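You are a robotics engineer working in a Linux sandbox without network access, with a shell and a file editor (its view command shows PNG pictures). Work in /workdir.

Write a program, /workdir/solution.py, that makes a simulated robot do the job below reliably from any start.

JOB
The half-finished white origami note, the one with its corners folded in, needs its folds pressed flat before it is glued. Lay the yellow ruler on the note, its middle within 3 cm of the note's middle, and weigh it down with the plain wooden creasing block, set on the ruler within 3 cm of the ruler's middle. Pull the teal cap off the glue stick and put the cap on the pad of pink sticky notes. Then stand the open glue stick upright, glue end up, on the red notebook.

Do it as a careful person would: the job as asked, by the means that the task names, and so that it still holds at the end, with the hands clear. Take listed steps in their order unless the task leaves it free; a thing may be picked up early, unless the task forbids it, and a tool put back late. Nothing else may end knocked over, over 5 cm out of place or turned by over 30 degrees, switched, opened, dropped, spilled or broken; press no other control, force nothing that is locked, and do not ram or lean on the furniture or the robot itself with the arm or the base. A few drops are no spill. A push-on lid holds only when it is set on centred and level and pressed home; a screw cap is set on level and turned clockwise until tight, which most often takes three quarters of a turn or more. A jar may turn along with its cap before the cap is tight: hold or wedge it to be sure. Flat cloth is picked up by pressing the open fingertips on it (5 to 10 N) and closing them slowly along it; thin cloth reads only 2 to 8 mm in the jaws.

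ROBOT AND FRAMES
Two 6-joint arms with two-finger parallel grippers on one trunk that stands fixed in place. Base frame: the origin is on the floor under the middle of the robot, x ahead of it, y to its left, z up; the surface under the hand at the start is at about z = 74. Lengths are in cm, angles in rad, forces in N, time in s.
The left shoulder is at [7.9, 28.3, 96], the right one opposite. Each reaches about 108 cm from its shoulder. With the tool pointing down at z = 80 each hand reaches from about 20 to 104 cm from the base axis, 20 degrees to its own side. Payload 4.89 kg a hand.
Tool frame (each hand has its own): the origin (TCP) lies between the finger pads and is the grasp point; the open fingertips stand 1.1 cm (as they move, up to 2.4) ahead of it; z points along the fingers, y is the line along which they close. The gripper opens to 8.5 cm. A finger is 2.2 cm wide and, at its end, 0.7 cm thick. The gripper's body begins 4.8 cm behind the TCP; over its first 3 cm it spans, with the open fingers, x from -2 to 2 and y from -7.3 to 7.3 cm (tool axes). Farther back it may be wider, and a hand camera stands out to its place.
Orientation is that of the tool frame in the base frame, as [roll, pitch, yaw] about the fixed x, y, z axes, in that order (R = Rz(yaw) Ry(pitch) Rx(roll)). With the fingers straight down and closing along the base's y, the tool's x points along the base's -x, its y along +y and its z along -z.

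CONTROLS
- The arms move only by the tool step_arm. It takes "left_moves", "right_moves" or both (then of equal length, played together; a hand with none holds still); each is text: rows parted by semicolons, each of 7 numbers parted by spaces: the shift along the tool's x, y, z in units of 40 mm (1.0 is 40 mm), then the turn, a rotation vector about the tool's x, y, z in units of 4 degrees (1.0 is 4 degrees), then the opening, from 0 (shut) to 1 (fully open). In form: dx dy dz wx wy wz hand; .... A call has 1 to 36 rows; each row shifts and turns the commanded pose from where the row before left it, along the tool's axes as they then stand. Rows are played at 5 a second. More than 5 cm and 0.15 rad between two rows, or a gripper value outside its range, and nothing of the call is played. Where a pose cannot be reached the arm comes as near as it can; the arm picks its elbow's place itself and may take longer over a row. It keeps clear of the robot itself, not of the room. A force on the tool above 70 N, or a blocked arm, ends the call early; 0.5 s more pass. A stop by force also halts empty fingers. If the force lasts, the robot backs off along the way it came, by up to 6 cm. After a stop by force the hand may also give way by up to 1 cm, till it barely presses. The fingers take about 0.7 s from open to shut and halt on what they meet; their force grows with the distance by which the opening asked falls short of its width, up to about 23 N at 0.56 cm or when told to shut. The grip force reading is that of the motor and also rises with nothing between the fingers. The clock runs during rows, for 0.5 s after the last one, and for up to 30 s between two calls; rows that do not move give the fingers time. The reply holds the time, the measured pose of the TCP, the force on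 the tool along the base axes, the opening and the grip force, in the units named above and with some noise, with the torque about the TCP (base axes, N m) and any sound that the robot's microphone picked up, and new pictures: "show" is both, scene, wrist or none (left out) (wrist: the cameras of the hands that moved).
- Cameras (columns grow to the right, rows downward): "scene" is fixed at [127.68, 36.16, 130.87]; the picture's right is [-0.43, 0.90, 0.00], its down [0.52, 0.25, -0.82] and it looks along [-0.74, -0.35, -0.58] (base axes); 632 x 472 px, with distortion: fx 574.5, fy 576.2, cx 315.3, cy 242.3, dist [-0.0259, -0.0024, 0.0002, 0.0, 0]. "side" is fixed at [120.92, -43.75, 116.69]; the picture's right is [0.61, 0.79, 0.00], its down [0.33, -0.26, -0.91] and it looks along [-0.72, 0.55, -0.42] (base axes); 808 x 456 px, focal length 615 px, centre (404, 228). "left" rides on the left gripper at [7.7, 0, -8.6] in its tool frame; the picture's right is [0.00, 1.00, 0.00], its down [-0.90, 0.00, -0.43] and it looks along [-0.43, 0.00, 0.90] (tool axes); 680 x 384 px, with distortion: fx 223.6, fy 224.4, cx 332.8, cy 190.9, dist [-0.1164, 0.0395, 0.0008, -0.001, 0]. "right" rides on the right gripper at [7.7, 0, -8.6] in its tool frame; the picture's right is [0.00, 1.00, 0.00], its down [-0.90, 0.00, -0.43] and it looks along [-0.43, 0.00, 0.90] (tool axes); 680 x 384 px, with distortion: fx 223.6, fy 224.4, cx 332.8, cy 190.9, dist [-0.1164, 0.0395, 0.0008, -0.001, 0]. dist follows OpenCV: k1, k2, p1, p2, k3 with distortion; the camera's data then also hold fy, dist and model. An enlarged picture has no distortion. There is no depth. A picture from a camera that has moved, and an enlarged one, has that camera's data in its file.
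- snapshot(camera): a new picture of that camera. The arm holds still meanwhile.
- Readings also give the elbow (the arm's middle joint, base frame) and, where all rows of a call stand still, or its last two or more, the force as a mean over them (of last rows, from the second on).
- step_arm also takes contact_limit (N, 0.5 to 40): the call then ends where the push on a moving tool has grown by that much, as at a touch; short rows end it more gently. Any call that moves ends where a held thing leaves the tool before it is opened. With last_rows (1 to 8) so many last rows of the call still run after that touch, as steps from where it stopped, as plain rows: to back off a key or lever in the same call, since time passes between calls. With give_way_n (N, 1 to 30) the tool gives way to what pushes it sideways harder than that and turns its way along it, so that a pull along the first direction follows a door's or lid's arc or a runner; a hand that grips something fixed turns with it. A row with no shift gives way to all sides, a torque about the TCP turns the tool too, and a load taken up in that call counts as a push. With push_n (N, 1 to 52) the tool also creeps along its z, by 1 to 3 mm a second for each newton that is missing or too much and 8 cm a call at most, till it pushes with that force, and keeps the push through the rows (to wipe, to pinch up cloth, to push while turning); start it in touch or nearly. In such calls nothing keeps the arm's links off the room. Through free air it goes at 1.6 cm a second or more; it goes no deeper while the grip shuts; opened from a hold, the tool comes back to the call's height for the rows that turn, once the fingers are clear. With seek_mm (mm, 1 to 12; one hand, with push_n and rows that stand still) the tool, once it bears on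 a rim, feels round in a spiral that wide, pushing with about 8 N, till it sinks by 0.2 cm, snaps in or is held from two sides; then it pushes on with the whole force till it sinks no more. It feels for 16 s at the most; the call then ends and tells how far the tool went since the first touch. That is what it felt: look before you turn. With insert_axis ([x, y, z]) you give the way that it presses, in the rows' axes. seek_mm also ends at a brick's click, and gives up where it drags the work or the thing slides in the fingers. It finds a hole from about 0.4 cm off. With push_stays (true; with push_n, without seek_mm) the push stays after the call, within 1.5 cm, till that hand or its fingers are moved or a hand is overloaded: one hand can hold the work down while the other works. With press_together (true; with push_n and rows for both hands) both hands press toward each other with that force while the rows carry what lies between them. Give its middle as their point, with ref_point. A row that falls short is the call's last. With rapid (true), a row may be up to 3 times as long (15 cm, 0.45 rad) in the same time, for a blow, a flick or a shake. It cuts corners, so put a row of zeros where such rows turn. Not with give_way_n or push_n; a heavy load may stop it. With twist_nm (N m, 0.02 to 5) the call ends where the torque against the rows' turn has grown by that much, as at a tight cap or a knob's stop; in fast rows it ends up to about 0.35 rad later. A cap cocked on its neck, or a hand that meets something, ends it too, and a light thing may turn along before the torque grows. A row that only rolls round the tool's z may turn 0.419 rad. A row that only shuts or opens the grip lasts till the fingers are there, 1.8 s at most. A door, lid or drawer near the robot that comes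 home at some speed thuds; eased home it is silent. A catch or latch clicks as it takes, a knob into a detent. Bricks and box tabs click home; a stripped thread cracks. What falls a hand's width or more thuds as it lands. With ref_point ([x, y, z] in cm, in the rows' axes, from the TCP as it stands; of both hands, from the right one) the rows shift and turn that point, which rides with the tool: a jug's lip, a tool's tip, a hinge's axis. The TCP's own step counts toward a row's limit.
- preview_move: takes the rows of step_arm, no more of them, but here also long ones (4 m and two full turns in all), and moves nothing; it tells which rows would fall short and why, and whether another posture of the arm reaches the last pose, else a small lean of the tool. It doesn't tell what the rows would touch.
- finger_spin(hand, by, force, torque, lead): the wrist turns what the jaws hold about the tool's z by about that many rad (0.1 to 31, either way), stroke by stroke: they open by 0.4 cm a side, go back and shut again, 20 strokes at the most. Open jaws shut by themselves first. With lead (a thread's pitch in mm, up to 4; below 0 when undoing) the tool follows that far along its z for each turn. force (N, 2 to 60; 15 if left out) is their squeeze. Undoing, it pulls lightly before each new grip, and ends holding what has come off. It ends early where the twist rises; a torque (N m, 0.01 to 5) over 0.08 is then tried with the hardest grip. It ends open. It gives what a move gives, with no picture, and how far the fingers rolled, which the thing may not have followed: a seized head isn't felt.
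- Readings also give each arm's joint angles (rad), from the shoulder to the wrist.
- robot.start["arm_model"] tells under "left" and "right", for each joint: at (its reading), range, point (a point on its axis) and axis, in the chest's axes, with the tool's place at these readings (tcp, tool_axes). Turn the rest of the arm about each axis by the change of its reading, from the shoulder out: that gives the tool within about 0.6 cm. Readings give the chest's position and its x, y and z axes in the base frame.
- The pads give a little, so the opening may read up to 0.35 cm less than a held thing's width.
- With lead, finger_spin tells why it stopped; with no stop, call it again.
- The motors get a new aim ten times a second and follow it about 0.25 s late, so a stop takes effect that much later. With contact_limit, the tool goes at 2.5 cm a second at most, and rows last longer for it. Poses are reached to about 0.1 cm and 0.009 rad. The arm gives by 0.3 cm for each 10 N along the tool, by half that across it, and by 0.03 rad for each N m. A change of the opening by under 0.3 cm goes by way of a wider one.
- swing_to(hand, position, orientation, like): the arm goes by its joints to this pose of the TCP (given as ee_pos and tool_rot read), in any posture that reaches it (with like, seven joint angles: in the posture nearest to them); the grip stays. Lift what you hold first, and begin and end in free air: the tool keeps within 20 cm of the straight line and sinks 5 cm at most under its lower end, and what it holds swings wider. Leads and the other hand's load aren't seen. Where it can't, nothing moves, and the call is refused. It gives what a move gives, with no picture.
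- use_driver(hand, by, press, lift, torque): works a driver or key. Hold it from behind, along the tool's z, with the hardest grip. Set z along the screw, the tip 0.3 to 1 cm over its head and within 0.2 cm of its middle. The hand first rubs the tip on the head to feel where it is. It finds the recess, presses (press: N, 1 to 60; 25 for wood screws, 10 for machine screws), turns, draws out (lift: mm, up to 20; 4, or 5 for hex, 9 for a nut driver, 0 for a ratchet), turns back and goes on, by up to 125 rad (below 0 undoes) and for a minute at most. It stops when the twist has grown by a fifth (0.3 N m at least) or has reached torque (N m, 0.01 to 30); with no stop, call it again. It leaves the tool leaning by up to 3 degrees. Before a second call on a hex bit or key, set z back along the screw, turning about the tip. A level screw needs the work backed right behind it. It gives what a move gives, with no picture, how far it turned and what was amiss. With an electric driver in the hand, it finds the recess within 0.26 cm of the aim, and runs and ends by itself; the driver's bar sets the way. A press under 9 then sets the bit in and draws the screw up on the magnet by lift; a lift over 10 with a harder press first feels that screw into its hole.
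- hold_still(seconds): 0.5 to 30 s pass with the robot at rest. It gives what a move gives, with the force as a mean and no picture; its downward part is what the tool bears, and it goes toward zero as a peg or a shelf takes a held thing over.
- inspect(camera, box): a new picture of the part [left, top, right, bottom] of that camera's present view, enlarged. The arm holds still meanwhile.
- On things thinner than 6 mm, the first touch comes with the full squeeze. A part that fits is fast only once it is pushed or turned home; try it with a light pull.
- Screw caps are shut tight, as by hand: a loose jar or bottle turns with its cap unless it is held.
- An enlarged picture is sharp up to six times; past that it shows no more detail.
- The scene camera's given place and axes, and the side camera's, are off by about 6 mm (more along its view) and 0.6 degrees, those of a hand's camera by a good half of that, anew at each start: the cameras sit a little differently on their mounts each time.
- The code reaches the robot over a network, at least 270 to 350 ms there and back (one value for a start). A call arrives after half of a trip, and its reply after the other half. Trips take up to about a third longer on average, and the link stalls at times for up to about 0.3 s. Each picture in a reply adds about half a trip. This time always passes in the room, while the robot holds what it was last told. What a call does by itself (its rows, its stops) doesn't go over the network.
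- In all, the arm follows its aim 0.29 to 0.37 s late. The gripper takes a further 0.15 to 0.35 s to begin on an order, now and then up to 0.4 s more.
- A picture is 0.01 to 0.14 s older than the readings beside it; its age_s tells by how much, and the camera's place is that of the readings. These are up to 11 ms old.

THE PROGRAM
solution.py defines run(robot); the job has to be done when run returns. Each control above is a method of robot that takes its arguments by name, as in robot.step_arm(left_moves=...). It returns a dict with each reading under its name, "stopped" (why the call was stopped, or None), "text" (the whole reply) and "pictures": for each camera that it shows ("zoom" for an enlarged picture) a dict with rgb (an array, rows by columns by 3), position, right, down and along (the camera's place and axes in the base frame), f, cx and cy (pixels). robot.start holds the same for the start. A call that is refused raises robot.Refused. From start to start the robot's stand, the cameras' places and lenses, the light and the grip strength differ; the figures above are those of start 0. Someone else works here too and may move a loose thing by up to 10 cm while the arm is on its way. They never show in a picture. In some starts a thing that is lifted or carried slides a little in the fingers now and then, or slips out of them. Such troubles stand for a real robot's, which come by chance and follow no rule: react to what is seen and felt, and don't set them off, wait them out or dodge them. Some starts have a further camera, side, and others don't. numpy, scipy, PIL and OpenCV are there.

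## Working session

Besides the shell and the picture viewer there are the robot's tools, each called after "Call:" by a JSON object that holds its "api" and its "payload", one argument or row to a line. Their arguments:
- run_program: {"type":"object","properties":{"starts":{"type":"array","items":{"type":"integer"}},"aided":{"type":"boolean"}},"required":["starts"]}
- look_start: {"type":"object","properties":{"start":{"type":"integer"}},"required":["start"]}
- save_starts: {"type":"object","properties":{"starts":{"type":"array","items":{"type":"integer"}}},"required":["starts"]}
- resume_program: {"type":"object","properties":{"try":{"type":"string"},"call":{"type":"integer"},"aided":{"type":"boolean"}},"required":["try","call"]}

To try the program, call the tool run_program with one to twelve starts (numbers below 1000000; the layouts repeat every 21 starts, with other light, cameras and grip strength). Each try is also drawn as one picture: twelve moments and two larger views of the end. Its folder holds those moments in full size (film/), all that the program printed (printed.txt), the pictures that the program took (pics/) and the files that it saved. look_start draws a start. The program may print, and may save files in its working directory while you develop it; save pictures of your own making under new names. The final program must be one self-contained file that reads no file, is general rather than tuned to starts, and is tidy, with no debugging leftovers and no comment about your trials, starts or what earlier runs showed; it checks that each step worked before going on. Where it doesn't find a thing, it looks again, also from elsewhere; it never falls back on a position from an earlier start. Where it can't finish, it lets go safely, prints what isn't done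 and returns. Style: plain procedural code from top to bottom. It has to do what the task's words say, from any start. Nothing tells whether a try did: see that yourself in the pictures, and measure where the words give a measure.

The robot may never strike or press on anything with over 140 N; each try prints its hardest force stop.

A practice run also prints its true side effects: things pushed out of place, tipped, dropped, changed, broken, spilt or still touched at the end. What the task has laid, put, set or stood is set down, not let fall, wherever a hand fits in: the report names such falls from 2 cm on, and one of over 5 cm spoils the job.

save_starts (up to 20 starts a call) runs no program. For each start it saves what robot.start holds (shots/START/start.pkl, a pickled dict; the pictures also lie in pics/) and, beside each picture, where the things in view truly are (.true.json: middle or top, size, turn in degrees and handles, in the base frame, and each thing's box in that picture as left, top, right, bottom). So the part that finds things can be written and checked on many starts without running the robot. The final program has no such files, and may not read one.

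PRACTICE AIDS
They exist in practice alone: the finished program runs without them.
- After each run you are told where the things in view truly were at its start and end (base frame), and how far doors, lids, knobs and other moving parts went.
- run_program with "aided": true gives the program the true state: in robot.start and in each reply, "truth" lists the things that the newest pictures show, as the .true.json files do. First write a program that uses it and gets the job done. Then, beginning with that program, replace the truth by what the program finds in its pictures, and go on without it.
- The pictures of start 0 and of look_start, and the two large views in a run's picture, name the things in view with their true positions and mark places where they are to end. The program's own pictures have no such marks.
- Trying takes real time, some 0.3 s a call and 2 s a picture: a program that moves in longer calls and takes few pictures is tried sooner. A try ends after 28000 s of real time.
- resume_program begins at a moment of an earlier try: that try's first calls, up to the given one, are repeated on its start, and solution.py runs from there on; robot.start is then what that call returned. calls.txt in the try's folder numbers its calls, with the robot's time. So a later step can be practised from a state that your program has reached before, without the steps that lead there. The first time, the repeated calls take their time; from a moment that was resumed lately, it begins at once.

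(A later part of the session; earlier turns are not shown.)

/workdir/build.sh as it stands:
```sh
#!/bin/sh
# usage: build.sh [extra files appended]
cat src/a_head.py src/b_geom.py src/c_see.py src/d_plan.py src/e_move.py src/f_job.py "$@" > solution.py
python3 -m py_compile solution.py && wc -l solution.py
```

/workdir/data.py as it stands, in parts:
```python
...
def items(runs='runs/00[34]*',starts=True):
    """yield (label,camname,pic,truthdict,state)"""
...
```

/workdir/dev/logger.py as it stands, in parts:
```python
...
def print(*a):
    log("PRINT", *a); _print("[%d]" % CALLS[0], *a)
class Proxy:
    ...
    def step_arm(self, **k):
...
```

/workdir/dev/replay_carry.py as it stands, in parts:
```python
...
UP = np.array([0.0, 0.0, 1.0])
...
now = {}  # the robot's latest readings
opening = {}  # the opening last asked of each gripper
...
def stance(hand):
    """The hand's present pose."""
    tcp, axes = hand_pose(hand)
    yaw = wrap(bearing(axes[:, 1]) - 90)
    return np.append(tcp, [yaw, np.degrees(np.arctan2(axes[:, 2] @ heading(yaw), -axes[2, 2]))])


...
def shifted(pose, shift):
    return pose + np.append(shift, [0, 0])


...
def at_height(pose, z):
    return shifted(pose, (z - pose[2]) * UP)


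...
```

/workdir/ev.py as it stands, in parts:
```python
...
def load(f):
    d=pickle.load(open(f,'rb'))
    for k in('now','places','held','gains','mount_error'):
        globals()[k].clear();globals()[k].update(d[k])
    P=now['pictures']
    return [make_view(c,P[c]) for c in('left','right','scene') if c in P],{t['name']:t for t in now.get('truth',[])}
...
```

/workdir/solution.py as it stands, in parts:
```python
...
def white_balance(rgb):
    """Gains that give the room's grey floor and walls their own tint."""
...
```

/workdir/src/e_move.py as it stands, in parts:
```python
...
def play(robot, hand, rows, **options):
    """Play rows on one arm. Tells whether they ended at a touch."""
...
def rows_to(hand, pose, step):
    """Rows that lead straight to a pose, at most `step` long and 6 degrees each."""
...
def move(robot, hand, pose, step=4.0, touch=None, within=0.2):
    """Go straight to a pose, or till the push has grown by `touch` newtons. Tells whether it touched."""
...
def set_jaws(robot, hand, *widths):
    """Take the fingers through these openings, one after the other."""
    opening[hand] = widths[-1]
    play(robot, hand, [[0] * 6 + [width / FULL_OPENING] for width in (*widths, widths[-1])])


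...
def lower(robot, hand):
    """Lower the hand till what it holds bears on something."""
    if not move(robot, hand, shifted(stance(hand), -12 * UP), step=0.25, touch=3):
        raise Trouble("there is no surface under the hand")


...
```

View /workdir/v.png

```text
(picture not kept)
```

```bash
cd /workdir && cat src/c_see.py
```

```text
# ---------------------------------------------------------------- seeing

def project(view, points):
    """Pixels of base-frame points; points behind the camera land far outside the picture."""
    local = (np.asarray(points) - view["position"]) @ view["axes"]
    pixels = view["centre"] + view["f"] * local[..., :2] / np.maximum(local[..., 2:], 0.5)
    return np.where(local[..., 2:] > 0.5, pixels, -9999.0).astype(np.float32)


def back_project(view, pixel, z):
    ray = view["axes"] @ np.append((np.asarray(pixel) - view["centre"]) / view["f"], 1)
    return (view["position"] + ray * (z - view["position"][2]) / min(ray[2], -1e-3))[:2]


def sample(image, pixels):
    grid = np.asarray(pixels, np.float32)
    if grid.ndim == 2:
        return cv2.remap(image, grid[None], None, cv2.INTER_LINEAR)[0]
    return cv2.remap(image, grid, None, cv2.INTER_LINEAR)


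def white_balance(rgb):
    """Gains that give the room's grey floor and walls their own tint."""
    pixels = rgb.reshape(-1, 3).astype(np.float32)
    top, low = pixels.max(1), pixels.min(1)
    grey = pixels[(top > 40) & (top < 235) & (low > 0.75 * top)]
    if len(grey) < 2000:
        return np.ones(3, np.float32)
    return FLOOR_TINT * np.median(grey.mean(1, keepdims=True) / grey, axis=0)


def make_view(camera, picture):
    """A picture freed of distortion and colour cast, with a mask of what the robot doesn't hide."""
    margin = 20
    height, width = picture["rgb"].shape[:2]
    f, cx, cy = picture["f"], picture["cx"], picture["cy"]
    lens = np.array([[f, 0, cx], [0, picture.get("fy", f), cy], [0, 0, 1]])
    pinhole = np.array([[f, 0, cx + margin], [0, f, cy + margin], [0, 0, 1]])
    maps = cv2.initUndistortRectifyMap(lens, np.array(picture.get("dist", np.zeros(5)), float), None, pinhole,
                                       (width + 2 * margin, height + 2 * margin), cv2.CV_32FC1)
    raw = picture["rgb"].astype(np.float32) / 255
    gain = gains.setdefault(camera, white_balance(picture["rgb"]))
    raw *= 1 + (gain - 1) * np.clip((0.98 - raw.max(2, keepdims=True)) / 0.08, 0, 1)
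    rgb = cv2.GaussianBlur(cv2.remap(raw, *maps, cv2.INTER_LINEAR, borderMode=cv2.BORDER_REPLICATE), (0, 0), 0.7)
    hsv = cv2.cvtColor(rgb, cv2.COLOR_RGB2HSV)
    hsv[..., 0] = (hsv[..., 0] + 90) % 360 - 90
    view = dict(camera=camera, f=f, centre=pinhole[:2, 2] + picture_shift.get(camera, 0),
                position=np.array(picture["position"], float),
                axes=np.column_stack([picture["right"], picture["down"], picture["along"]]),
                tone=np.sqrt(rgb), hsv=hsv, colours={},
                free=cv2.remap(np.ones((height, width), np.float32), *maps, cv2.INTER_NEAREST))
    if camera in HANDS:
        view["hand_pose"], view["width"] = hand_pose(camera), now[camera + "_grip_width"]
        view["position"] += view["hand_pose"][1] @ mount_error.get(camera, np.zeros(3))
    mask_robot(view)
    return view


def mask_robot(view):
    for hand in HANDS:
        tcp, axes = hand_pose(hand)
        parts = gripper_parts(now[hand + "_grip_width"]) + held.get(hand, {}).get("parts", [])
        pieces = [tcp + part @ axes.T for part in parts]
        if hand != view["camera"]:
            pieces += [tcp + part @ axes.T for part in wrist_parts()]
            joints = np.vstack([arm_chain(hand, now[hand + "_joint angles"])[2][2:], tcp - 13 * axes[:, 2]])
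            ball = corners((-4, 4), (-4, 4), (-4, 4))
            for a, b in zip(joints, joints[1:]):
                pieces += [point + ball for point in np.linspace(a, b, 9)]
        for piece in pieces:
            pixels = project(view, piece)
            if pixels.min() > -9000:
                cv2.fillConvexPoly(view["free"], cv2.convexHull(pixels).astype(np.int32), 0)
    view["free"] = cv2.erode(view["free"], np.ones((5, 5), np.uint8))


def colour_map(view, colour):
    """For each pixel, from 0 to 1, how well it has this colour."""
    if colour not in view["colours"]:
        ranges = np.array(COLOURS[colour], np.float32)[:, None, None]
        inside = np.minimum(view["hsv"] - ranges[..., 0], ranges[..., 1] - view["hsv"])
        view["colours"][colour] = np.clip(inside / np.float32([5, 0.08, 0.06]) + 0.5, 0, 1).prod(3).max(0)
    return view["colours"][colour]


def visible(view, name):
    """For each pixel, how far it can tell anything about this thing, which others may lie on."""
    result = view["free"]
    for other, colour in (("ruler", "yellow"), ("block", "wood"), ("cap", "teal")):
        if name in FLAT and other in places and name in laid_before(other) \
                and depth_inside(name, places[other]["xy"]) > -(15 if other == "ruler" else 4):
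            cover = cv2.morphologyEx(colour_map(view, colour), cv2.MORPH_OPEN, np.ones((5, 5), np.uint8))
            result = result * (1 - cover)
    return result


def calibrate(hand, views):
    """Find where the hand's camera really sits, from the outlines of its own fingertips."""
    steps = np.linspace(0.1, 0.9, 9)[:, None]
    edges = []
    for view in views:
        tcp, axes = view["hand_pose"]
        half, tip = view["width"] / 2, tip_reach(view["width"])
        path = np.array([[1.1, half + 0.72, tip], [1.1, half, tip], [-1.1, half, tip], [-1.1, half, tip - 3.4]])
        for side in (-1, 1):
            for a, b in zip(path * [1, side, 1], path[1:] * [1, side, 1]):
                points = tcp + (a + steps * (b - a)) @ axes.T
                along = np.diff(project(view, points[[0, -1]]), axis=0)[0]
                outward = side * np.array([-along[1], along[0]]) / np.linalg.norm(along)
                edges.append((view, points, outward))

    def contrast(shifts, gap):
        total = -0.1 * len(edges) * (shifts ** 2).sum(1)
        for view, points, outward in edges:
            pixels = project(view, points - (shifts @ view["hand_pose"][1].T)[:, None])
            rise = (sample(view["tone"], pixels + gap * outward) - sample(view["tone"], pixels - gap * outward))[..., 0]
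            total = total + (rise / (np.abs(rise) + 0.2)).mean(1)
        return total

    best = np.zeros(3)
    for span, gap in ((1.2, 3.0), (0.3, 1.5), (0.08, 1.5)):
        shifts = best + corners(*[np.linspace(-span, span, 17)] * 3)
        best = shifts[np.argmax(contrast(shifts, gap))]
    mount_error[hand] = best
    for view in views:
        view["position"] += view["hand_pose"][1] @ best


def edge_strength(view, colour, seen, inner, outer):
    """For pairs of pixels, how clearly a thing of this colour ends between them."""
    change = np.linalg.norm(sample(view["tone"], inner) - sample(view["tone"], outer), axis=-1)
    match = sample(colour_map(view, colour), inner) - sample(colour_map(view, colour), outer)
    return (0.5 * match + change / (change + 0.15)) * sample(seen, inner) * sample(seen, outer)


def outline_contrast(view, name, place, seen, gap):
    """How sharply the picture changes across the outline that the thing would have at this place."""
    total = 0.0
    for points, colour in body_parts(name, place):
        hull = cv2.convexHull(project(view, points))[:, 0]
        sides = np.roll(hull, -1, axis=0) - hull
        lengths = np.linalg.norm(sides, axis=1) + 1e-6
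        ends = np.cumsum(lengths)
        marks = (np.arange(240) + 0.5) / 240 * ends[-1]
        side = np.searchsorted(ends, marks)
        pixels = hull[side] + sides[side] * (1 - (ends[side] - marks) / lengths[side])[:, None]
        outward = gap * sides[side][:, ::-1] * [1, -1] / lengths[side, None]
        total += edge_strength(view, colour, seen, pixels - outward, pixels + outward).mean()
    return total


def refine(view, name, place):
    """Shift and turn a rough place till its outline lies on the picture's edges."""
    seen = visible(view, name)
    arm = np.ptp(FLAT[name]["outline"][:, 0]) / 2 if name in FLAT else ROUND[name][-1][1] / 2

    def moved(change):
        return dict(place, xy=place["xy"] + change[:2], yaw=place["yaw"] + np.degrees(change[2] / arm))

    for gap, size in ((3.0, 0.4), (1.5, 0.15)):
        if name in FLAT:
            pixel, place = project(view, at(place["xy"], place["z"])), settled(name, place)
            place["xy"] = back_project(view, pixel, place["z"])
        simplex = size * np.vstack([np.zeros(3), np.eye(3)])
        place = moved(minimize(lambda c: 0.01 * c @ c - outline_contrast(view, name, moved(c), seen, gap), simplex[0],
                               method="Nelder-Mead",
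                               options=dict(xatol=0.02, fatol=1e-3, maxfev=120, initial_simplex=simplex)).x)
    return place


def slide_to_ends(view, place, near):
    """Slide the ruler along itself to where its ends show or, with neither in sight, to where it was."""
    seen, half = visible(view, "ruler"), FLAT["ruler"]["outline"][:, 0].max()
    along = heading(place["yaw"]) + place["slope"] * UP
    shifts = np.linspace(-6, 6, 121)
    across = np.linspace(-1, 1, 5)[:, None] * heading(place["yaw"] + 90)
    middles = at(place["xy"], place["z"] + 0.2) + shifts[:, None, None] * along + across
    scores = np.zeros(len(shifts))
    for end, gap in itertools.product((-1, 1), (0.3, 0.8)):
        inner, outer = (project(view, middles + end * (half + step) * along) for step in (-gap, gap))
        scores += np.maximum(edge_strength(view, "yellow", seen, inner, outer).mean(1) - 0.6, 0)
    if scores.max() > 0.2:
        return dict(place, xy=place["xy"] + shifts[np.argmax(scores)] * along[:2])
    return abreast(place, near) if near and distance(place["xy"], near["xy"]) < 6 else place


def colour_fit(view, name, place):
    """How well the thing's colours fill its outline and stop there, and how much of it is in sight."""
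    parts = sorted(body_parts(name, place), key=lambda part: -np.linalg.norm(part[0].mean(0) - view["position"]))
    hulls = [cv2.convexHull(project(view, points))[:, 0] for points, _ in parts]
    low, high = np.vstack(hulls).min(0), np.vstack(hulls).max(0)
    if np.abs([low, high]).max() > 9000:
        return 0.0, 0.0
    rim = int(np.clip(view["f"] / np.linalg.norm(at(place["xy"], place["z"]) - view["position"]), 4, 12))
    left, top = np.maximum(low - rim - 1, 0).astype(int)
    right, bottom = np.minimum(high + rim + 2, view["free"].shape[::-1]).astype(int)
    if right <= left or bottom <= top:
        return 0.0, 0.0
    window = np.s_[top:bottom, left:right]
    labels = np.zeros((bottom - top, right - left), np.uint8)
    for label, hull in enumerate(hulls, 1):
        cv2.fillConvexPoly(labels, np.round(hull - [left, top]).astype(np.int32), label)
    seen = visible(view, name)[window]
    brush = cv2.getStructuringElement(cv2.MORPH_ELLIPSE, (2 * rim + 1, 2 * rim + 1))
    fits, weights = [], []
    for label, (_, colour) in enumerate(parts, 1):
        inside = seen * (labels == label)
        around = seen * (labels == 0) * cv2.dilate(np.uint8(labels == label), brush)
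        colours = colour_map(view, colour)[window]
        spill = (colours * around).sum() / (around.sum() + 1)
        fits.append((colours * inside).sum() / (inside.sum() + 1) - spill * (0.3 if colour == "pale" else 1))
        weights.append(np.sqrt(inside.sum()) + 1e-6)
    area = cv2.contourArea(cv2.convexHull(np.vstack(hulls)))
    return float(np.average(fits, weights=weights)), float((seen * (labels > 0)).sum() / (area + 1))


def flat_guesses(view, name, near):
    """The last known place, and the best two matches of the outline in a top-down map of its colour."""
    thing, cell = FLAT[name], 0.4
    size = np.linalg.norm(thing["outline"], axis=1).max()
    centre, span = (near["xy"], size + 15) if near else (DESK_MIDDLE, 70)
    z = near["z"] if near else DESK_Z
    ticks = np.arange(-span, span, cell)
    grid = np.dstack(np.meshgrid(centre[0] + ticks, centre[1] + ticks, [z + 0.7 * thing["height"]]))
    pixels = project(view, grid)
    steep = (view["position"][2] - z) / np.linalg.norm(grid - view["position"], axis=2) > 0.1
    seen = sample(visible(view, name), pixels) * steep
    colour = sample(colour_map(view, thing["colour"]), pixels) * seen
    half = int(size / cell) + 6
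    yaws, scores = np.arange(0, thing["period"], min(10, np.degrees(0.9 / size))), []
    for yaw in yaws:
        inside = np.zeros((2 * half + 1,) * 2, np.float32)
        outline = np.round((turned(thing["outline"], yaw) / cell + half) * 16).astype(np.int32)
        cv2.fillConvexPoly(inside, outline, 1, shift=4)
        around = cv2.dilate(inside, np.ones((7, 7), np.uint8)) - inside
        hit, sight, spill, rim = (cv2.filter2D(image, -1, kernel / kernel.sum(), borderType=cv2.BORDER_CONSTANT)
                                  for kernel in (inside, around) for image in (colour, seen))
        scores.append(hit / (sight + 0.1) - spill / (rim + 0.02))
    score = np.max(scores, axis=0) - (0.003 * np.linalg.norm(grid[..., :2] - centre, axis=2) if near else 0)
    guesses = []
    while len(guesses) < 2 and score.max() > 0.25:
        row, column = np.unravel_index(np.argmax(score), score.shape)
        xy = grid[row, column, :2]
        guesses.append(dict(xy=xy, yaw=yaws[np.argmax([s[row, column] for s in scores])], z=z))
        score[np.linalg.norm(grid[..., :2] - xy, axis=2) < 1.2 * size] = 0
    return guesses + [dict(xy=near["xy"], yaw=near["yaw"], z=z)] if near else guesses


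def round_guesses(view, name, near):
    """The likeliest places, standing or lying, that put a teal section on a teal patch of the picture."""
    teal = np.uint8(colour_map(view, "teal") * view["free"] > 0.5)
    _, _, stats, middles = cv2.connectedComponentsWithStats(teal)
    start, end = [section[:2] for section in ROUND[name] if section[3] == "teal"][-1]
    level, length = (start + end) / 2, ROUND[name][-1][1]
    standing, lying = [], []
    for pixel in middles[1:][stats[1:, cv2.CC_STAT_AREA] >= 8]:
        for z in DESK_Z + np.array([0, FLAT["pad"]["height"], FLAT["notebook"]["height"]]):
            standing.append(dict(xy=back_project(view, pixel, z + level), yaw=0.0, z=z, lying=False))
            xy = back_project(view, pixel, z + RADIUS)
            lying += [dict(xy=xy + (length / 2 - level) * heading(yaw)[:2], yaw=yaw, z=z, lying=True)
                      for yaw in range(0, 360, 15)]
    if near:
        standing.append(dict(xy=near["xy"], yaw=0.0, z=support_z(name, near["xy"]), lying=False))
    centre, span = (near["xy"], 15) if near else (DESK_MIDDLE, 70)
    result = []
    for guesses in (standing, lying):
        guesses = [g for g in guesses
                   if distance(g["xy"], centre) < span and abs(support_z(name, g["xy"]) - g["z"]) < 0.25]
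        fits = [colour_fit(view, name, guess) for guess in guesses]
        order = np.argsort([-fit * min(1, 2 * sight) for fit, sight in fits])
        result += [guesses[i] for i in order[:2] if fits[i][0] > 0.2]
    return result


def sightings(view, name, near):
    """The places where this view may show the thing, each with a score up to 1."""
    result = []
    for guess in (flat_guesses if name in FLAT else round_guesses)(view, name, near):
        place = refine(view, name, guess)
        if name == "ruler":
            place = slide_to_ends(view, place, near)
        fit, sight = colour_fit(view, name, place)
        score = fit * min(1, 0.6 + sight / 2) - (0.08 if place.get("lying") else 0)
        if sight > 0.15 and score > 0.25:
            span = np.linalg.norm(at(place["xy"], place["z"]) - view["position"])
            weight = ((score - 0.2) / span) ** 2 * (1 if view["camera"] in HANDS else 0.4)
            result.append(dict(place, score=score, weight=weight, camera=view["camera"]))
    return result


def detect(views, name, near=None):
    """The place on which the views agree best (within some 15 cm of `near`, if given), or None."""
    by_view = [sorted(sightings(view, name, near), key=lambda place: -place["score"]) for view in views]

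    def agreeing(place):
        alike = [[other for other in found if other.get("lying") == place.get("lying")
                  and distance(other["xy"], place["xy"]) < 2.5] for found in by_view]
        return [found[0] for found in alike if found]

    def backing(group):
        return sum((place["score"] - 0.2) * (1 if place["camera"] in HANDS else 0.8) for place in group)

    def likelihood(group):
        return backing(group) + (0.08 if near and distance(group[0]["xy"], near["xy"]) < 2.5 else 0)

    group = max(map(agreeing, itertools.chain(*by_view)), key=likelihood, default=[])
    if backing(group) < (0.2 if near else 0.5):
        return None
    xy = np.average([place["xy"] for place in group], axis=0, weights=[place["weight"] for place in group])
    return dict(max(group, key=lambda place: place["weight"]), xy=xy, backing=backing(group))


def align(view):
    """Shift the fixed camera's picture so that it shows the things where the hands' cameras saw them."""
    shifts = []
    for name, place in places.items():
        seen = detect([view], name, place)
        if seen and place["camera"] in HANDS and distance(seen["xy"], place["xy"]) < 6:
            shifts.append(project(view, at(seen["xy"], seen["z"])) - project(view, at(place["xy"], place["z"])))
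    if len(shifts) >= 3:
        picture_shift[view["camera"]] = np.median(shifts, axis=0)
```

```bash
cd /workdir && cat > wb.py <<'EOF'
import glob,re,numpy as np,json
from PIL import Image
import solution as S
np.set_printoptions(precision=2,suppress=True)
starts={}
for d in sorted(glob.glob('runs/*')):
    n=int(d.split('start')[1])
    if glob.glob(d+'/pics/000_left.png') and n not in starts: starts[n]=d
def wb2(rgb):
    pixels = rgb.reshape(-1, 3).astype(np.float32)
    pixels = pixels[(pixels.max(1) > 40) & (pixels.max(1) < 235)]
    gain = np.ones(3, np.float32)
    for tol in (0.55, 0.65, 0.75, 0.8):
        p = pixels*gain
        grey = pixels[p.min(1) > tol * p.max(1)]
        if len(grey) > 2000: gain = np.median(grey.mean(1, keepdims=True) / grey, axis=0)
    return S.FLOOR_TINT*gain
rows=[]
for n,d in starts.items():
    for c in ('left','right','scene'):
        rgb=np.array(Image.open(d+'/pics/000_%s.png'%c).convert('RGB'))
        g1,g2=S.white_balance(rgb),wb2(rgb)
        p=rgb.reshape(-1,3).astype(float); t,l=p.max(1),p.min(1)
        cnt=((t>40)&(t<235)&(l>.75*t)).sum()
        fl=None
        if c!='scene':
            f=rgb[:25,290:400].reshape(-1,3).astype(float); fl=np.median(f.mean(1,keepdims=True)/(f+1e-3),0)*S.FLOOR_TINT
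        rows.append((np.abs(g1-g2).max(),n,c,g1,g2,fl,cnt))
rows.sort(key=lambda r:-r[0])
print(len(starts))
for r in rows[:14]: print('%.3f'%r[0],*r[1:])
print('ratio b/r range',np.percentile([r[4][2]/r[4][0] for r in rows],[0,5,50,95,100]))
EOF
python3 wb.py
```

```text
79
0.307 74 left [1. 1. 1.] [0.78 1.07 1.31] [0.73 1.09 1.42] 96
0.105 45 scene [0.92 1.01 1.08] [0.86 1.01 1.19] None 6934
0.013 22 right [0.92 1.02 1.08] [0.91 1.03 1.09] [0.88 1.03 1.13] 54199
0.009 29 scene [1.12 1.02 0.89] [1.13 1.01 0.88] None 127074
0.006 49 left [0.91 1.02 1.1 ] [0.9  1.02 1.11] [0.85 1.03 1.19] 74893
0.006 40 left [0.91 1.   1.11] [0.91 1.   1.12] [0.88 1.   1.16] 86397
0.006 58 scene [0.91 0.99 1.12] [0.91 0.99 1.12] None 109338
0.005 40 right [0.93 1.01 1.08] [0.92 1.01 1.08] [0.89 1.02 1.13] 64834
0.004 62 scene [1.09 0.99 0.93] [1.1  0.99 0.93] None 130993
0.004 54 right [1.05 1.   0.95] [1.05 1.   0.95] [0.99 1.02 0.98] 58105
0.003 40 scene [0.93 1.02 1.07] [0.93 1.02 1.07] None 104793
0.003 58 right [0.92 0.99 1.11] [0.92 0.99 1.11] [0.92 0.99 1.12] 65609
0.003 53 left [0.92 1.   1.09] [0.92 1.   1.09] [0.88 1.   1.15] 91761
0.003 65 scene [0.95 1.   1.05] [0.95 1.01 1.05] None 139168
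ratio b/r range [0.78 0.89 1.02 1.16 1.68]
```

```bash
cd /workdir && cat > sheet.py <<'EOF'
import sys,json
from PIL import Image, ImageDraw
d,cam=sys.argv[1],sys.argv[2]; ns=[int(n) for n in sys.argv[3:]]
w,h=(453,256) if cam!='scene' else (340,254); c=1360//w
W=Image.new('RGB',(c*w,h*((len(ns)+c-1)//c)))
for i,n in enumerate(ns):
    f='runs/%s/pics/%03d_%s'%(d,n,cam)
    b=Image.open(f+'.png').convert('RGB').resize((w,h)); j=json.load(open(f+'.json'))
    ImageDraw.Draw(b).text((5,5),'%d %s'%(n,j['position']),fill='cyan'); W.paste(b,((i%c)*w,(i//c)*h))
W.save(sys.argv[0][:-3]+'.png')
EOF
python3 sheet.py 031_start68 right 23 31 40 48 53 61 69 73 79 82 86 94
```

```text
(no output)
```

View /workdir/sheet.png

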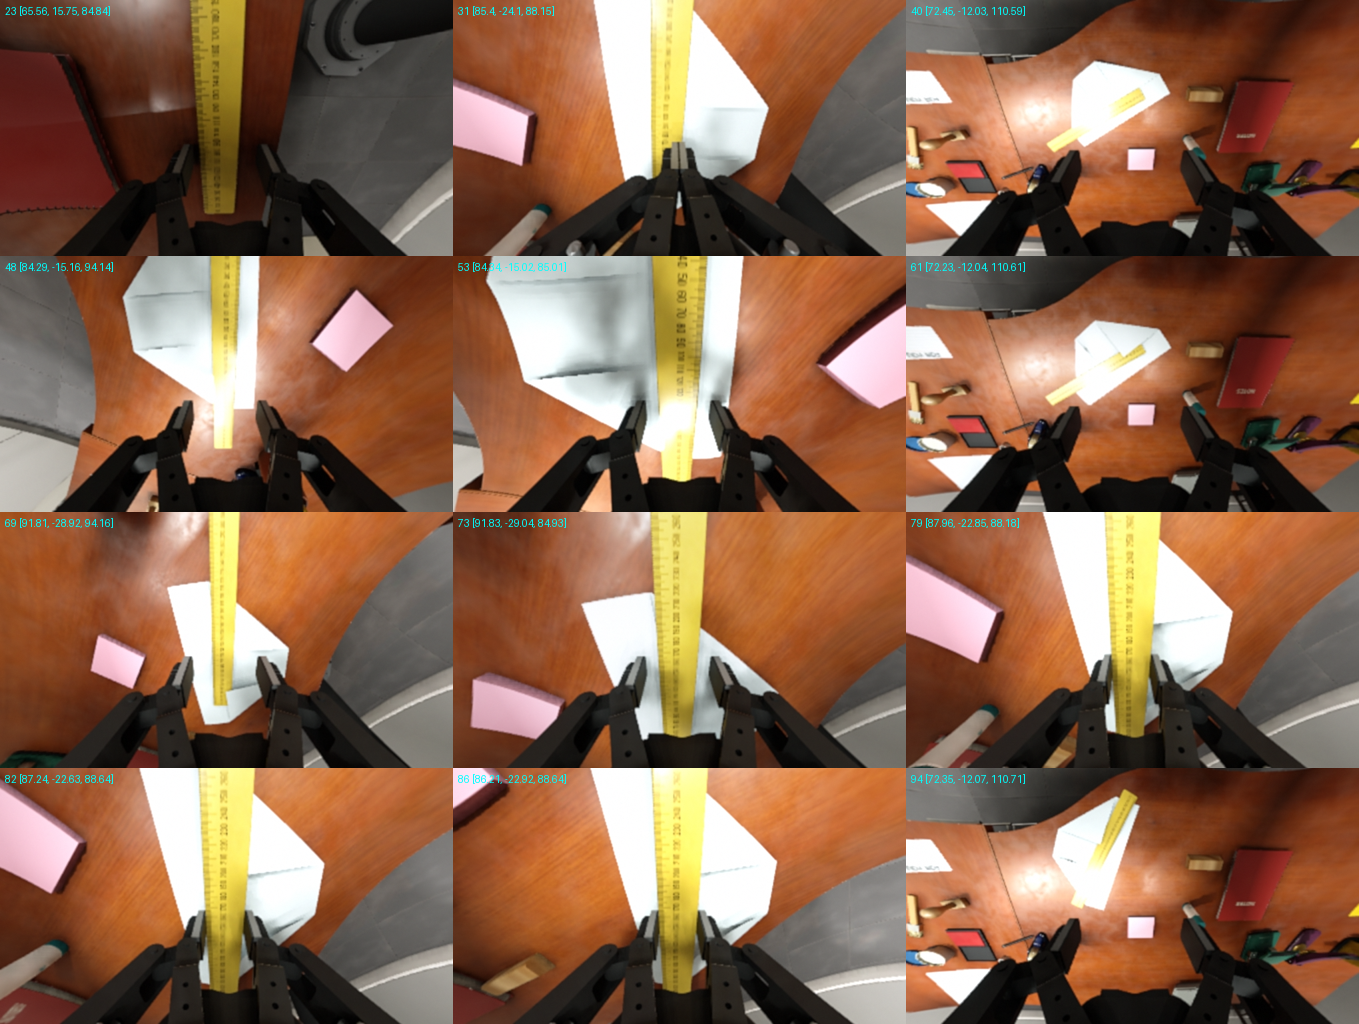

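```bash
cd /workdir && python3 sheet.py 031_start70 right 20 48 71 93 116 139 162 167 174; sed -n 14,125p runs/031_start70/calls.txt | sed 's/ s step_arm//' | tr '\n' ';'; cat ev.py | head -50
```

```text
14 68.8;15 70.0;16 75.3;17 76.6;18 79.2;19 82.4;20 83.9;21 86.5;22 88.5;23 92.9;24 95.6;25 96.8;26 120.2;27 122.1;28 126.6;29 127.7;30 128.9;31 133.5;32 134.6;33 142.3;34 145.0;35 146.2;36 147.3;37 151.1;38 152.5;39 154.8;40 156.3;41 158.9;42 160.2;43 164.6;44 167.3;45 168.4;46 188.9;47 190.9;48 195.3;49 196.4;50 197.6;51 202.9;52 204.1;53 210.8;54 213.6;55 214.7;56 215.9;57 220.2;58 221.6;59 224.9;60 226.5;61 229.0;62 231.0;63 235.4;64 238.1;65 239.3;66 263.2;67 265.2;68 269.6;69 270.8;70 271.9;71 276.6;72 277.8;73 285.4;74 288.2;75 289.3;76 290.5;77 295.1;78 296.5;79 299.0;80 302.4;81 303.9;82 306.5;83 307.9;84 312.6;85 316.1;86 318.2;87 342.8;88 344.8;89 349.5;90 350.8;91 351.9;92 356.2;93 357.4;94 364.9;95 367.8;96 369.0;97 370.1;98 375.0;99 376.4;100 378.8;101 380.3;102 381.9;103 384.5;104 385.8;105 390.6;106 394.1;107 395.2;108 419.4;109 421.4;110 426.2;111 427.4;112 428.6;113 433.5;114 434.6;115 441.9;116 444.7;117 445.9;118 447.0;119 451.9;120 453.2;121 455.6;122 456.6;123 458.1;124 460.7;125 462.1;import sys,time,pickle,glob
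exec(''.join(open('src/%s.py'%f).read() for f in 'a_head b_geom c_see d_plan e_move f_job'.split()))
np.set_printoptions(precision=2,suppress=True,linewidth=170)
TNAME={'ruler':'ruler','note':'folded note','block':'creasing block','pad':'sticky notes','notebook':'notebook','capped stick':'glue stick','open stick':'glue stick','cap':'glue stick cap'}
def load(f):
    d=pickle.load(open(f,'rb'))
    for k in('now','places','held','gains','mount_error'):
        globals()[k].clear();globals()[k].update(d[k])
    P=now['pictures']
    return [make_view(c,P[c]) for c in('left','right','scene') if c in P],{t['name']:t for t in now.get('truth',[])}
def true_place(n,T):
    t=T.get(TNAME[n])
    if t is None: return None
    if n=='note':
        c=np.array(t['corners']);yaw=bearing(c[1]-c[0])
        return dict(xy=np.array(t['centre'][:2])+.53*heading(yaw+90)[:2],yaw=yaw,z=74.0)
    z=t['foot_top_z'][0] if 'foot_top_z' in t else 74.0
    p=dict(xy=np.array(t['centre'][:2],float),yaw=t['yaw']+(90 if n=='notebook' else 0),z=z)
    if n in ROUND:p['lying']=45<t['tilt']<135
    return p
def draw(view,name,place,im,col,k=1):
    for pts,_ in body_parts(name,place):
        cv2.polylines(im,[np.round(cv2.convexHull((project(view,pts)+.5)*k-.5)*16).astype(np.int32)],True,col,1,cv2.LINE_AA,4)
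def image(view,k=1):
    im=np.ascontiguousarray((np.clip(view['tone'],0,1)**2*255*(.6+.4*view['free'][...,None])).astype(np.uint8)[...,::-1])
    return cv2.resize(im,None,fx=k,fy=k,interpolation=cv2.INTER_CUBIC)
def crop(view,point,half,im,k=1,size=300):
    c=(project(view,point)*k).astype(int);h=int(half*k)
    out=cv2.getRectSubPix(im,(2*h,2*h),(float(c[0]),float(c[1])))
    return cv2.resize(out,(size,size),interpolation=cv2.INTER_AREA)
```

View /workdir/sheet.png

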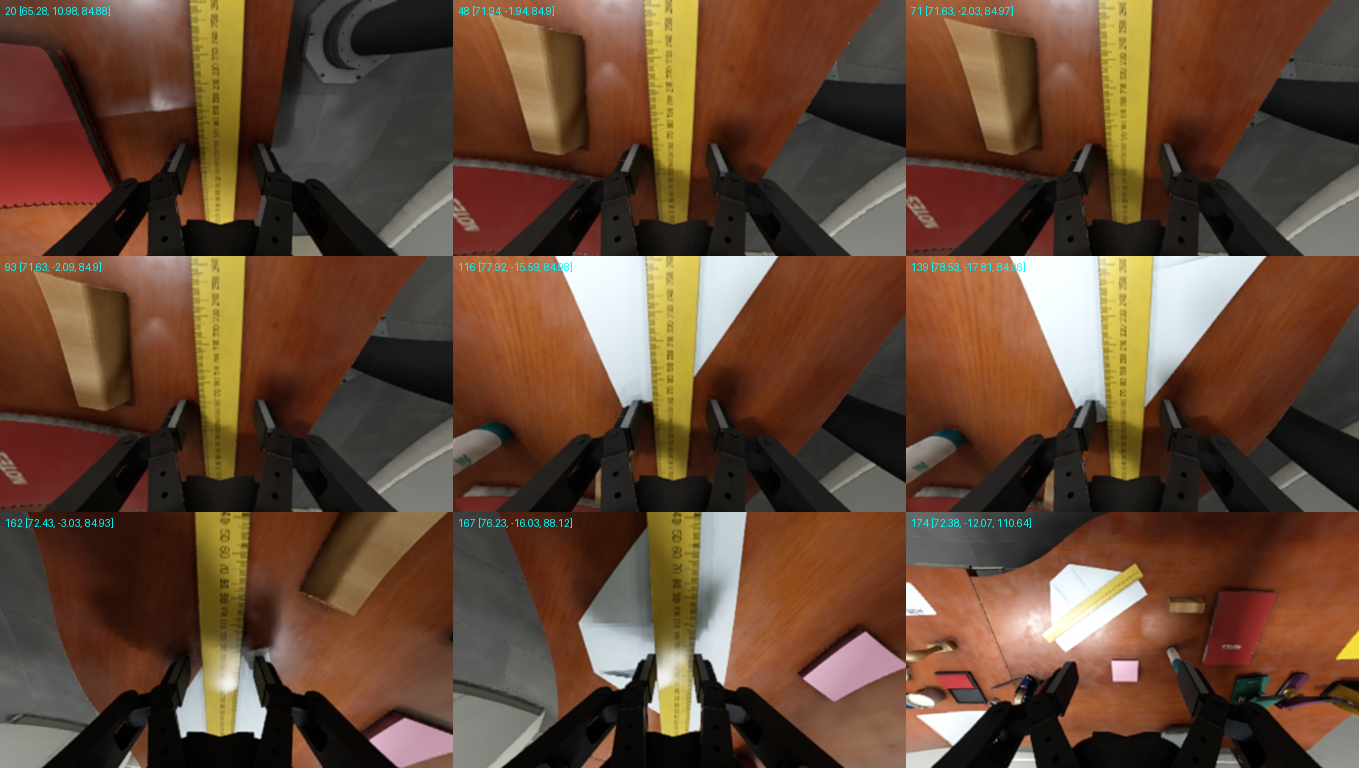

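```bash
cd /workdir && cat > dev/exp1.py <<'EOF'


# ---- experiment
def run(robot):
    now.update(robot.start)
    opening.update(left=8.5, right=5.6)
    def tell(tag, pic=True):
        r = robot.step_arm(right_moves=f"0 0 0 0 0 0 {opening['right']/8.5:.4f}", show="both") if pic else now
        print(tag, r["right_ee_pos"], r["right_grip_width"], r["right_grasp_force"], r["right_force"], (now["stopped"] or "")[:60], [(t["centre"], t.get("yaw"), t.get("tilt")) for t in r["truth"] if t["name"] in ("ruler",)] if pic else "")
    for k in range(5):
        o = 5.6 / 8.5
        play(robot, "right", [[0, 0, 0.05, 0, 0, 0, o]] * 30, contact_limit=3)
        z0 = stance("right")[2]
        play(robot, "right", [[0, 0, -0.27 / 4, 0, 0, 0, o]])
        print("touch %.2f d %.2f" % (z0, stance("right")[2] - z0))
        set_jaws(robot, "right", 4.2, 3.6, 3.0, 2.4)
        tell(" half", False)
        set_jaws(robot, "right", 0)
        tell(" shut", False)
        move(robot, "right", shifted(stance("right"), 3 * UP), step=0.7, within=0.4)
        tell(" up")
        lower(robot, "right")
        set_jaws(robot, "right", 4.0)
        move(robot, "right", shifted(stance("right"), 1.5 * UP), step=0.7, within=0.4)
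        set_jaws(robot, "right", 5.6)
EOF
./build.sh dev/exp1.py
```

```text
1168 solution.py
```

Call:
{"api": "resume_program", "payload": {
  "try": "031_start70",
  "call": 53,
  "aided": true
}}

```text
start 70: the program ran to its end; ended at 322 s after 53 calls; force stops 0; side effects: none; picture: runs/032_start70/film.png
truly, at the start (base frame, cm): ruler middle [65.5, 18.9, 74.1], turned -90.0 degrees; folded note middle [82.1, -22.0, 74.4]; creasing block middle [80.0, 2.0, 75.2], turned -90.0 degrees; glue stick middle [93.0, 0.0, 78.5], turned -90.0 degrees; notebook middle [87.0, 18.0, 74.6], turned -90.0 degrees
truly, at the end (base frame, cm): ruler middle [70.3, 5.9, 74.1], turned -79.0 degrees; folded note middle [82.1, -22.0, 74.4]; creasing block middle [80.0, 2.0, 75.2], turned -90.0 degrees; glue stick middle [93.0, 0.0, 78.5], turned -90.0 degrees; notebook middle [87.0, 18.0, 74.6], turned -90.0 degrees; glue stick cap middle [93.0, 0.0, 82.2], turned -90.0 degrees; origami square middle [70.5, 57.0, 74.0]; sticky notes middle [100.0, -13.0, 74.5], turned -90.0 degrees; origami square middle [88.0, 58.5, 74.0]
truly, parts that move: hole punch lever turns from 0 (shut) to 27 (open) degrees: -0 at the start, -0 to -0 on the way, -0 at the end
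touch 75.97 d 0.34
 half [70.36, 5.53, 76.34] 3.41 26.0 [0.1, -0.4, 3.0]  
 shut [70.36, 5.53, 76.34] 3.41 25.9 [1.1, -0.7, 1.8]  
 up [70.31, 5.53, 79.33] 0.0 22.7 [-0.5, -0.6, 0.2]  [([70.1, 5.9, 74.1], -79.0, 0)]
touch 75.99 d 0.23
 half [70.42, 5.58, 76.7] 1.51 2.0 [-2.2, -0.8, 9.5]  
 shut [70.41, 5.59, 76.67] 0.0 17.8 [-1.4, 0.1, 6.8]  
 up [70.37, 5.57, 79.6] 0.0 20.8 [-1.0, 0.2, -0.3]  [([70.6, 6.0, 74.1], -79.0, 0)]
touch 75.99 d 0.21
 half [70.4, 5.59, 76.3] 3.39 26.7 [0.3, 0.4, 3.7]  
 shut [70.4, 5.58, 76.3] 3.39 27.0 [0.4, -0.1, 4.5]  
 up [70.37, 5.67, 79.15] 3.39 27.0 [0.7, -0.2, -0.4]  [([70.3, 6.0, 77.0], -79.0, 0)]
touch 75.98 d 0.28
 half [70.38, 5.61, 76.33] 3.39 27.5 [-0.6, 0.1, 2.8]  
 shut [70.38, 5.61, 76.33] 3.39 26.8 [-0.2, 0.1, 2.1]  
 up [70.34, 5.56, 79.36] 0.02 22.1 [-0.5, -0.1, 0.0]  [([70.1, 5.9, 74.1], -79.0, 0)]
touch 75.97 d 0.20
 half [70.39, 5.58, 76.32] 3.38 27.2 [-0.3, 0.0, 2.2]  
 shut [70.39, 5.58, 76.32] 3.38 27.1 [0.7, -1.3, 2.7]  
 up [70.35, 5.57, 79.2] 3.38 26.8 [0.1, 0.6, 0.3]  [([70.3, 5.9, 77.0], -79.0, 0)]
```

```bash
cd /workdir && cat > dev/exp1.py <<'EOF'


# ---- experiment
VARIANTS = {"old": [(4.2, 3.6, 3.0, 2.4, 0)], "soft": [(4.25, 3.92, 3.6, 3.28, 2.96)], "softshut": [(4.25, 3.92, 3.6, 3.28, 2.96, 2.64, 0)]}
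def run(robot):
    now.update(robot.start)
    opening.update(left=8.5, right=5.6)
    res = {v: [] for v in VARIANTS}
    home = at_height(stance("right"), 77.3)
    for k in range(30):
        v = list(VARIANTS)[k % len(VARIANTS)]
        o = 5.6 / 8.5
        play(robot, "right", rows_to("right", home + [0.25 * (-1) ** k, 0, 0, 0, 0], 1.0))
        play(robot, "right", [[0, 0, 0.05, 0, 0, 0, o]] * 30, contact_limit=3)
        z0 = stance("right")[2]
        play(robot, "right", [[0, 0, -0.27 / 4, 0, 0, 0, o]])
        d = stance("right")[2] - z0
        for ws in VARIANTS[v]:
            set_jaws(robot, "right", *ws)
        w, g = now["right_grip_width"], now["right_grasp_force"]
        play(robot, "right", rows_to("right", shifted(stance("right"), 2 * UP), 0.7))
        ok = now["right_grip_width"] > 3.2
        res[v].append("%s(d%.2f g%.0f)" % ("ok" if ok else "MISS" if w < 3.2 else "SLIP", d, g))
        if ok:
            lower(robot, "right")
            set_jaws(robot, "right", 4.0)
            play(robot, "right", rows_to("right", shifted(stance("right"), 1.5 * UP), 0.7))
        set_jaws(robot, "right", 5.6)
    for v in res: print(v, *res[v])
EOF
./build.sh dev/exp1.py
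```

```text
1172 solution.py
```

Call:
{"api": "resume_program", "payload": {
  "try": "031_start70",
  "call": 53,
  "aided": true
}}

```text
start 70: the program ran to its end; ended at 728 s after 264 calls; force stops 0; side effects: none; picture: runs/033_start70/film.png
truly, at the start (base frame, cm): ruler middle [65.5, 18.9, 74.1], turned -90.0 degrees; folded note middle [82.1, -22.0, 74.4]; creasing block middle [80.0, 2.0, 75.2], turned -90.0 degrees; glue stick middle [93.0, 0.0, 78.5], turned -90.0 degrees; notebook middle [87.0, 18.0, 74.6], turned -90.0 degrees
truly, at the end (base frame, cm): ruler middle [70.0, 5.8, 74.1], turned -79.0 degrees; folded note middle [82.1, -22.0, 74.4]; creasing block middle [80.0, 2.0, 75.2], turned -90.0 degrees; glue stick middle [93.0, 0.0, 78.5], turned -90.0 degrees; notebook middle [87.0, 18.0, 74.6], turned -90.0 degrees; glue stick cap middle [93.0, 0.0, 82.2], turned -90.0 degrees; origami square middle [70.5, 57.0, 74.0]; sticky notes middle [100.0, -13.0, 74.5], turned -90.0 degrees; origami square middle [88.0, 58.5, 74.0]
old ok(d0.20 g26) ok(d0.27 g26) ok(d0.20 g27) ok(d0.27 g26) ok(d0.28 g27) ok(d0.22 g27) ok(d0.28 g27) ok(d0.32 g26) ok(d0.21 g27) ok(d0.30 g26)
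soft ok(d0.30 g16) ok(d0.21 g15) ok(d0.28 g15) ok(d0.19 g15) ok(d0.35 g15) ok(d0.31 g15) ok(d0.26 g16) ok(d0.27 g15) ok(d0.29 g15) ok(d0.34 g15)
softshut ok(d0.35 g27) ok(d0.25 g27) ok(d0.27 g27) ok(d0.23 g27) ok(d0.25 g27) ok(d0.24 g27) SLIP(d0.27 g27) ok(d0.21 g27) SLIP(d0.22 g27) ok(d0.31 g26)
```

```bash
cd /workdir && ls dev && tail -3 solution.py && cat > dev/exp1.py <<'EOF'


# ---- experiment
VARIANTS = {"staged": [(4.2, 3.6, 3.0, 2.4), (0,)], "old": [(4.2, 3.6, 3.0, 2.4, 0)], "soft": [(4.25, 3.92, 3.6, 3.28, 2.96)], "softer": [(4.4, 4.08, 3.76, 3.44, 3.12)]}
def run(robot):
    now.update(robot.start)
    opening.update(left=8.5, right=5.6)
    res = {v: [] for v in VARIANTS}
    home = at_height(stance("right"), 77.3)
    for k in range(64):
        v = list(VARIANTS)[k % len(VARIANTS)]
        o = 5.6 / 8.5
        play(robot, "right", rows_to("right", home + [0.25 * (-1) ** (k + k // 4), 0, 0, 0, 0], 1.0))
        play(robot, "right", [[0, 0, 0.05, 0, 0, 0, o]] * 30, contact_limit=3)
        play(robot, "right", [[0, 0, -0.27 / 4, 0, 0, 0, o]])
        for ws in VARIANTS[v]:
            set_jaws(robot, "right", *ws)
        w, g = now["right_grip_width"], now["right_grasp_force"]
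        play(robot, "right", rows_to("right", shifted(stance("right"), 2.5 * UP), 0.7))
        ok = now["right_grip_width"] > 3.25
        res[v].append("%s%.0f" % ("ok" if ok else "MISS" if w < 3.25 else "SLIP", g))
        if ok:
            lower(robot, "right")
            set_jaws(robot, "right", 4.0)
            play(robot, "right", rows_to("right", shifted(stance("right"), 1.5 * UP), 0.7))
        set_jaws(robot, "right", 5.6)
    for v in res: print(v, *res[v])
EOF
./build.sh dev/exp1.py
```

```text
base.py
clear.py
e1.py
e2.py
e3.py
exp1.py
faults.py
final_v1.py
final_v2.py
final_v3.py
final_v4.py
logger.py
only_ruler.py
replay_carry.py
resume.py
resume14.py
            play(robot, "right", rows_to("right", shifted(stance("right"), 1.5 * UP), 0.7))
        set_jaws(robot, "right", 5.6)
    for v in res: print(v, *res[v])
1170 solution.py
```

Call:
{"api": "resume_program", "payload": {
  "try": "031_start70",
  "call": 53,
  "aided": true
}}

```text
start 70: the program ran to its end; ended at 1321 s after 562 calls; force stops 0; side effects: none; picture: runs/034_start70/film.png
truly, at the start (base frame, cm): ruler middle [65.5, 18.9, 74.1], turned -90.0 degrees; folded note middle [82.1, -22.0, 74.4]; creasing block middle [80.0, 2.0, 75.2], turned -90.0 degrees; glue stick middle [93.0, 0.0, 78.5], turned -90.0 degrees; notebook middle [87.0, 18.0, 74.6], turned -90.0 degrees
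truly, at the end (base frame, cm): ruler middle [70.4, 6.1, 74.1], turned -80.0 degrees; folded note middle [82.1, -22.0, 74.4]; creasing block middle [80.0, 2.0, 75.2], turned -90.0 degrees; glue stick middle [93.0, 0.0, 78.5], turned -90.0 degrees; notebook middle [87.0, 18.0, 74.6], turned -90.0 degrees; glue stick cap middle [93.0, 0.0, 82.2], turned -90.0 degrees; origami square middle [70.5, 57.0, 74.0]; sticky notes middle [100.0, -13.0, 74.5], turned -90.0 degrees; origami square middle [88.0, 58.5, 74.0]
staged SLIP26 ok27 ok25 ok26 ok27 ok26 ok26 ok26 ok27 ok27 ok27 ok26 ok27 ok26 ok26 ok26
old ok28 ok27 ok28 SLIP27 ok26 ok27 ok27 ok26 ok27 SLIP27 ok27 ok28 SLIP26 ok27 ok27 ok26
soft ok16 ok16 ok13 MISS1 MISS2 ok15 ok15 ok15 ok16 ok15 ok15 ok15 ok15 SLIP15 ok15 ok15
softer ok8 SLIP8 ok8 ok8 ok8 ok8 ok10 ok8 MISS1 ok8 ok8 SLIP8 ok10 ok7 ok8 ok8
```

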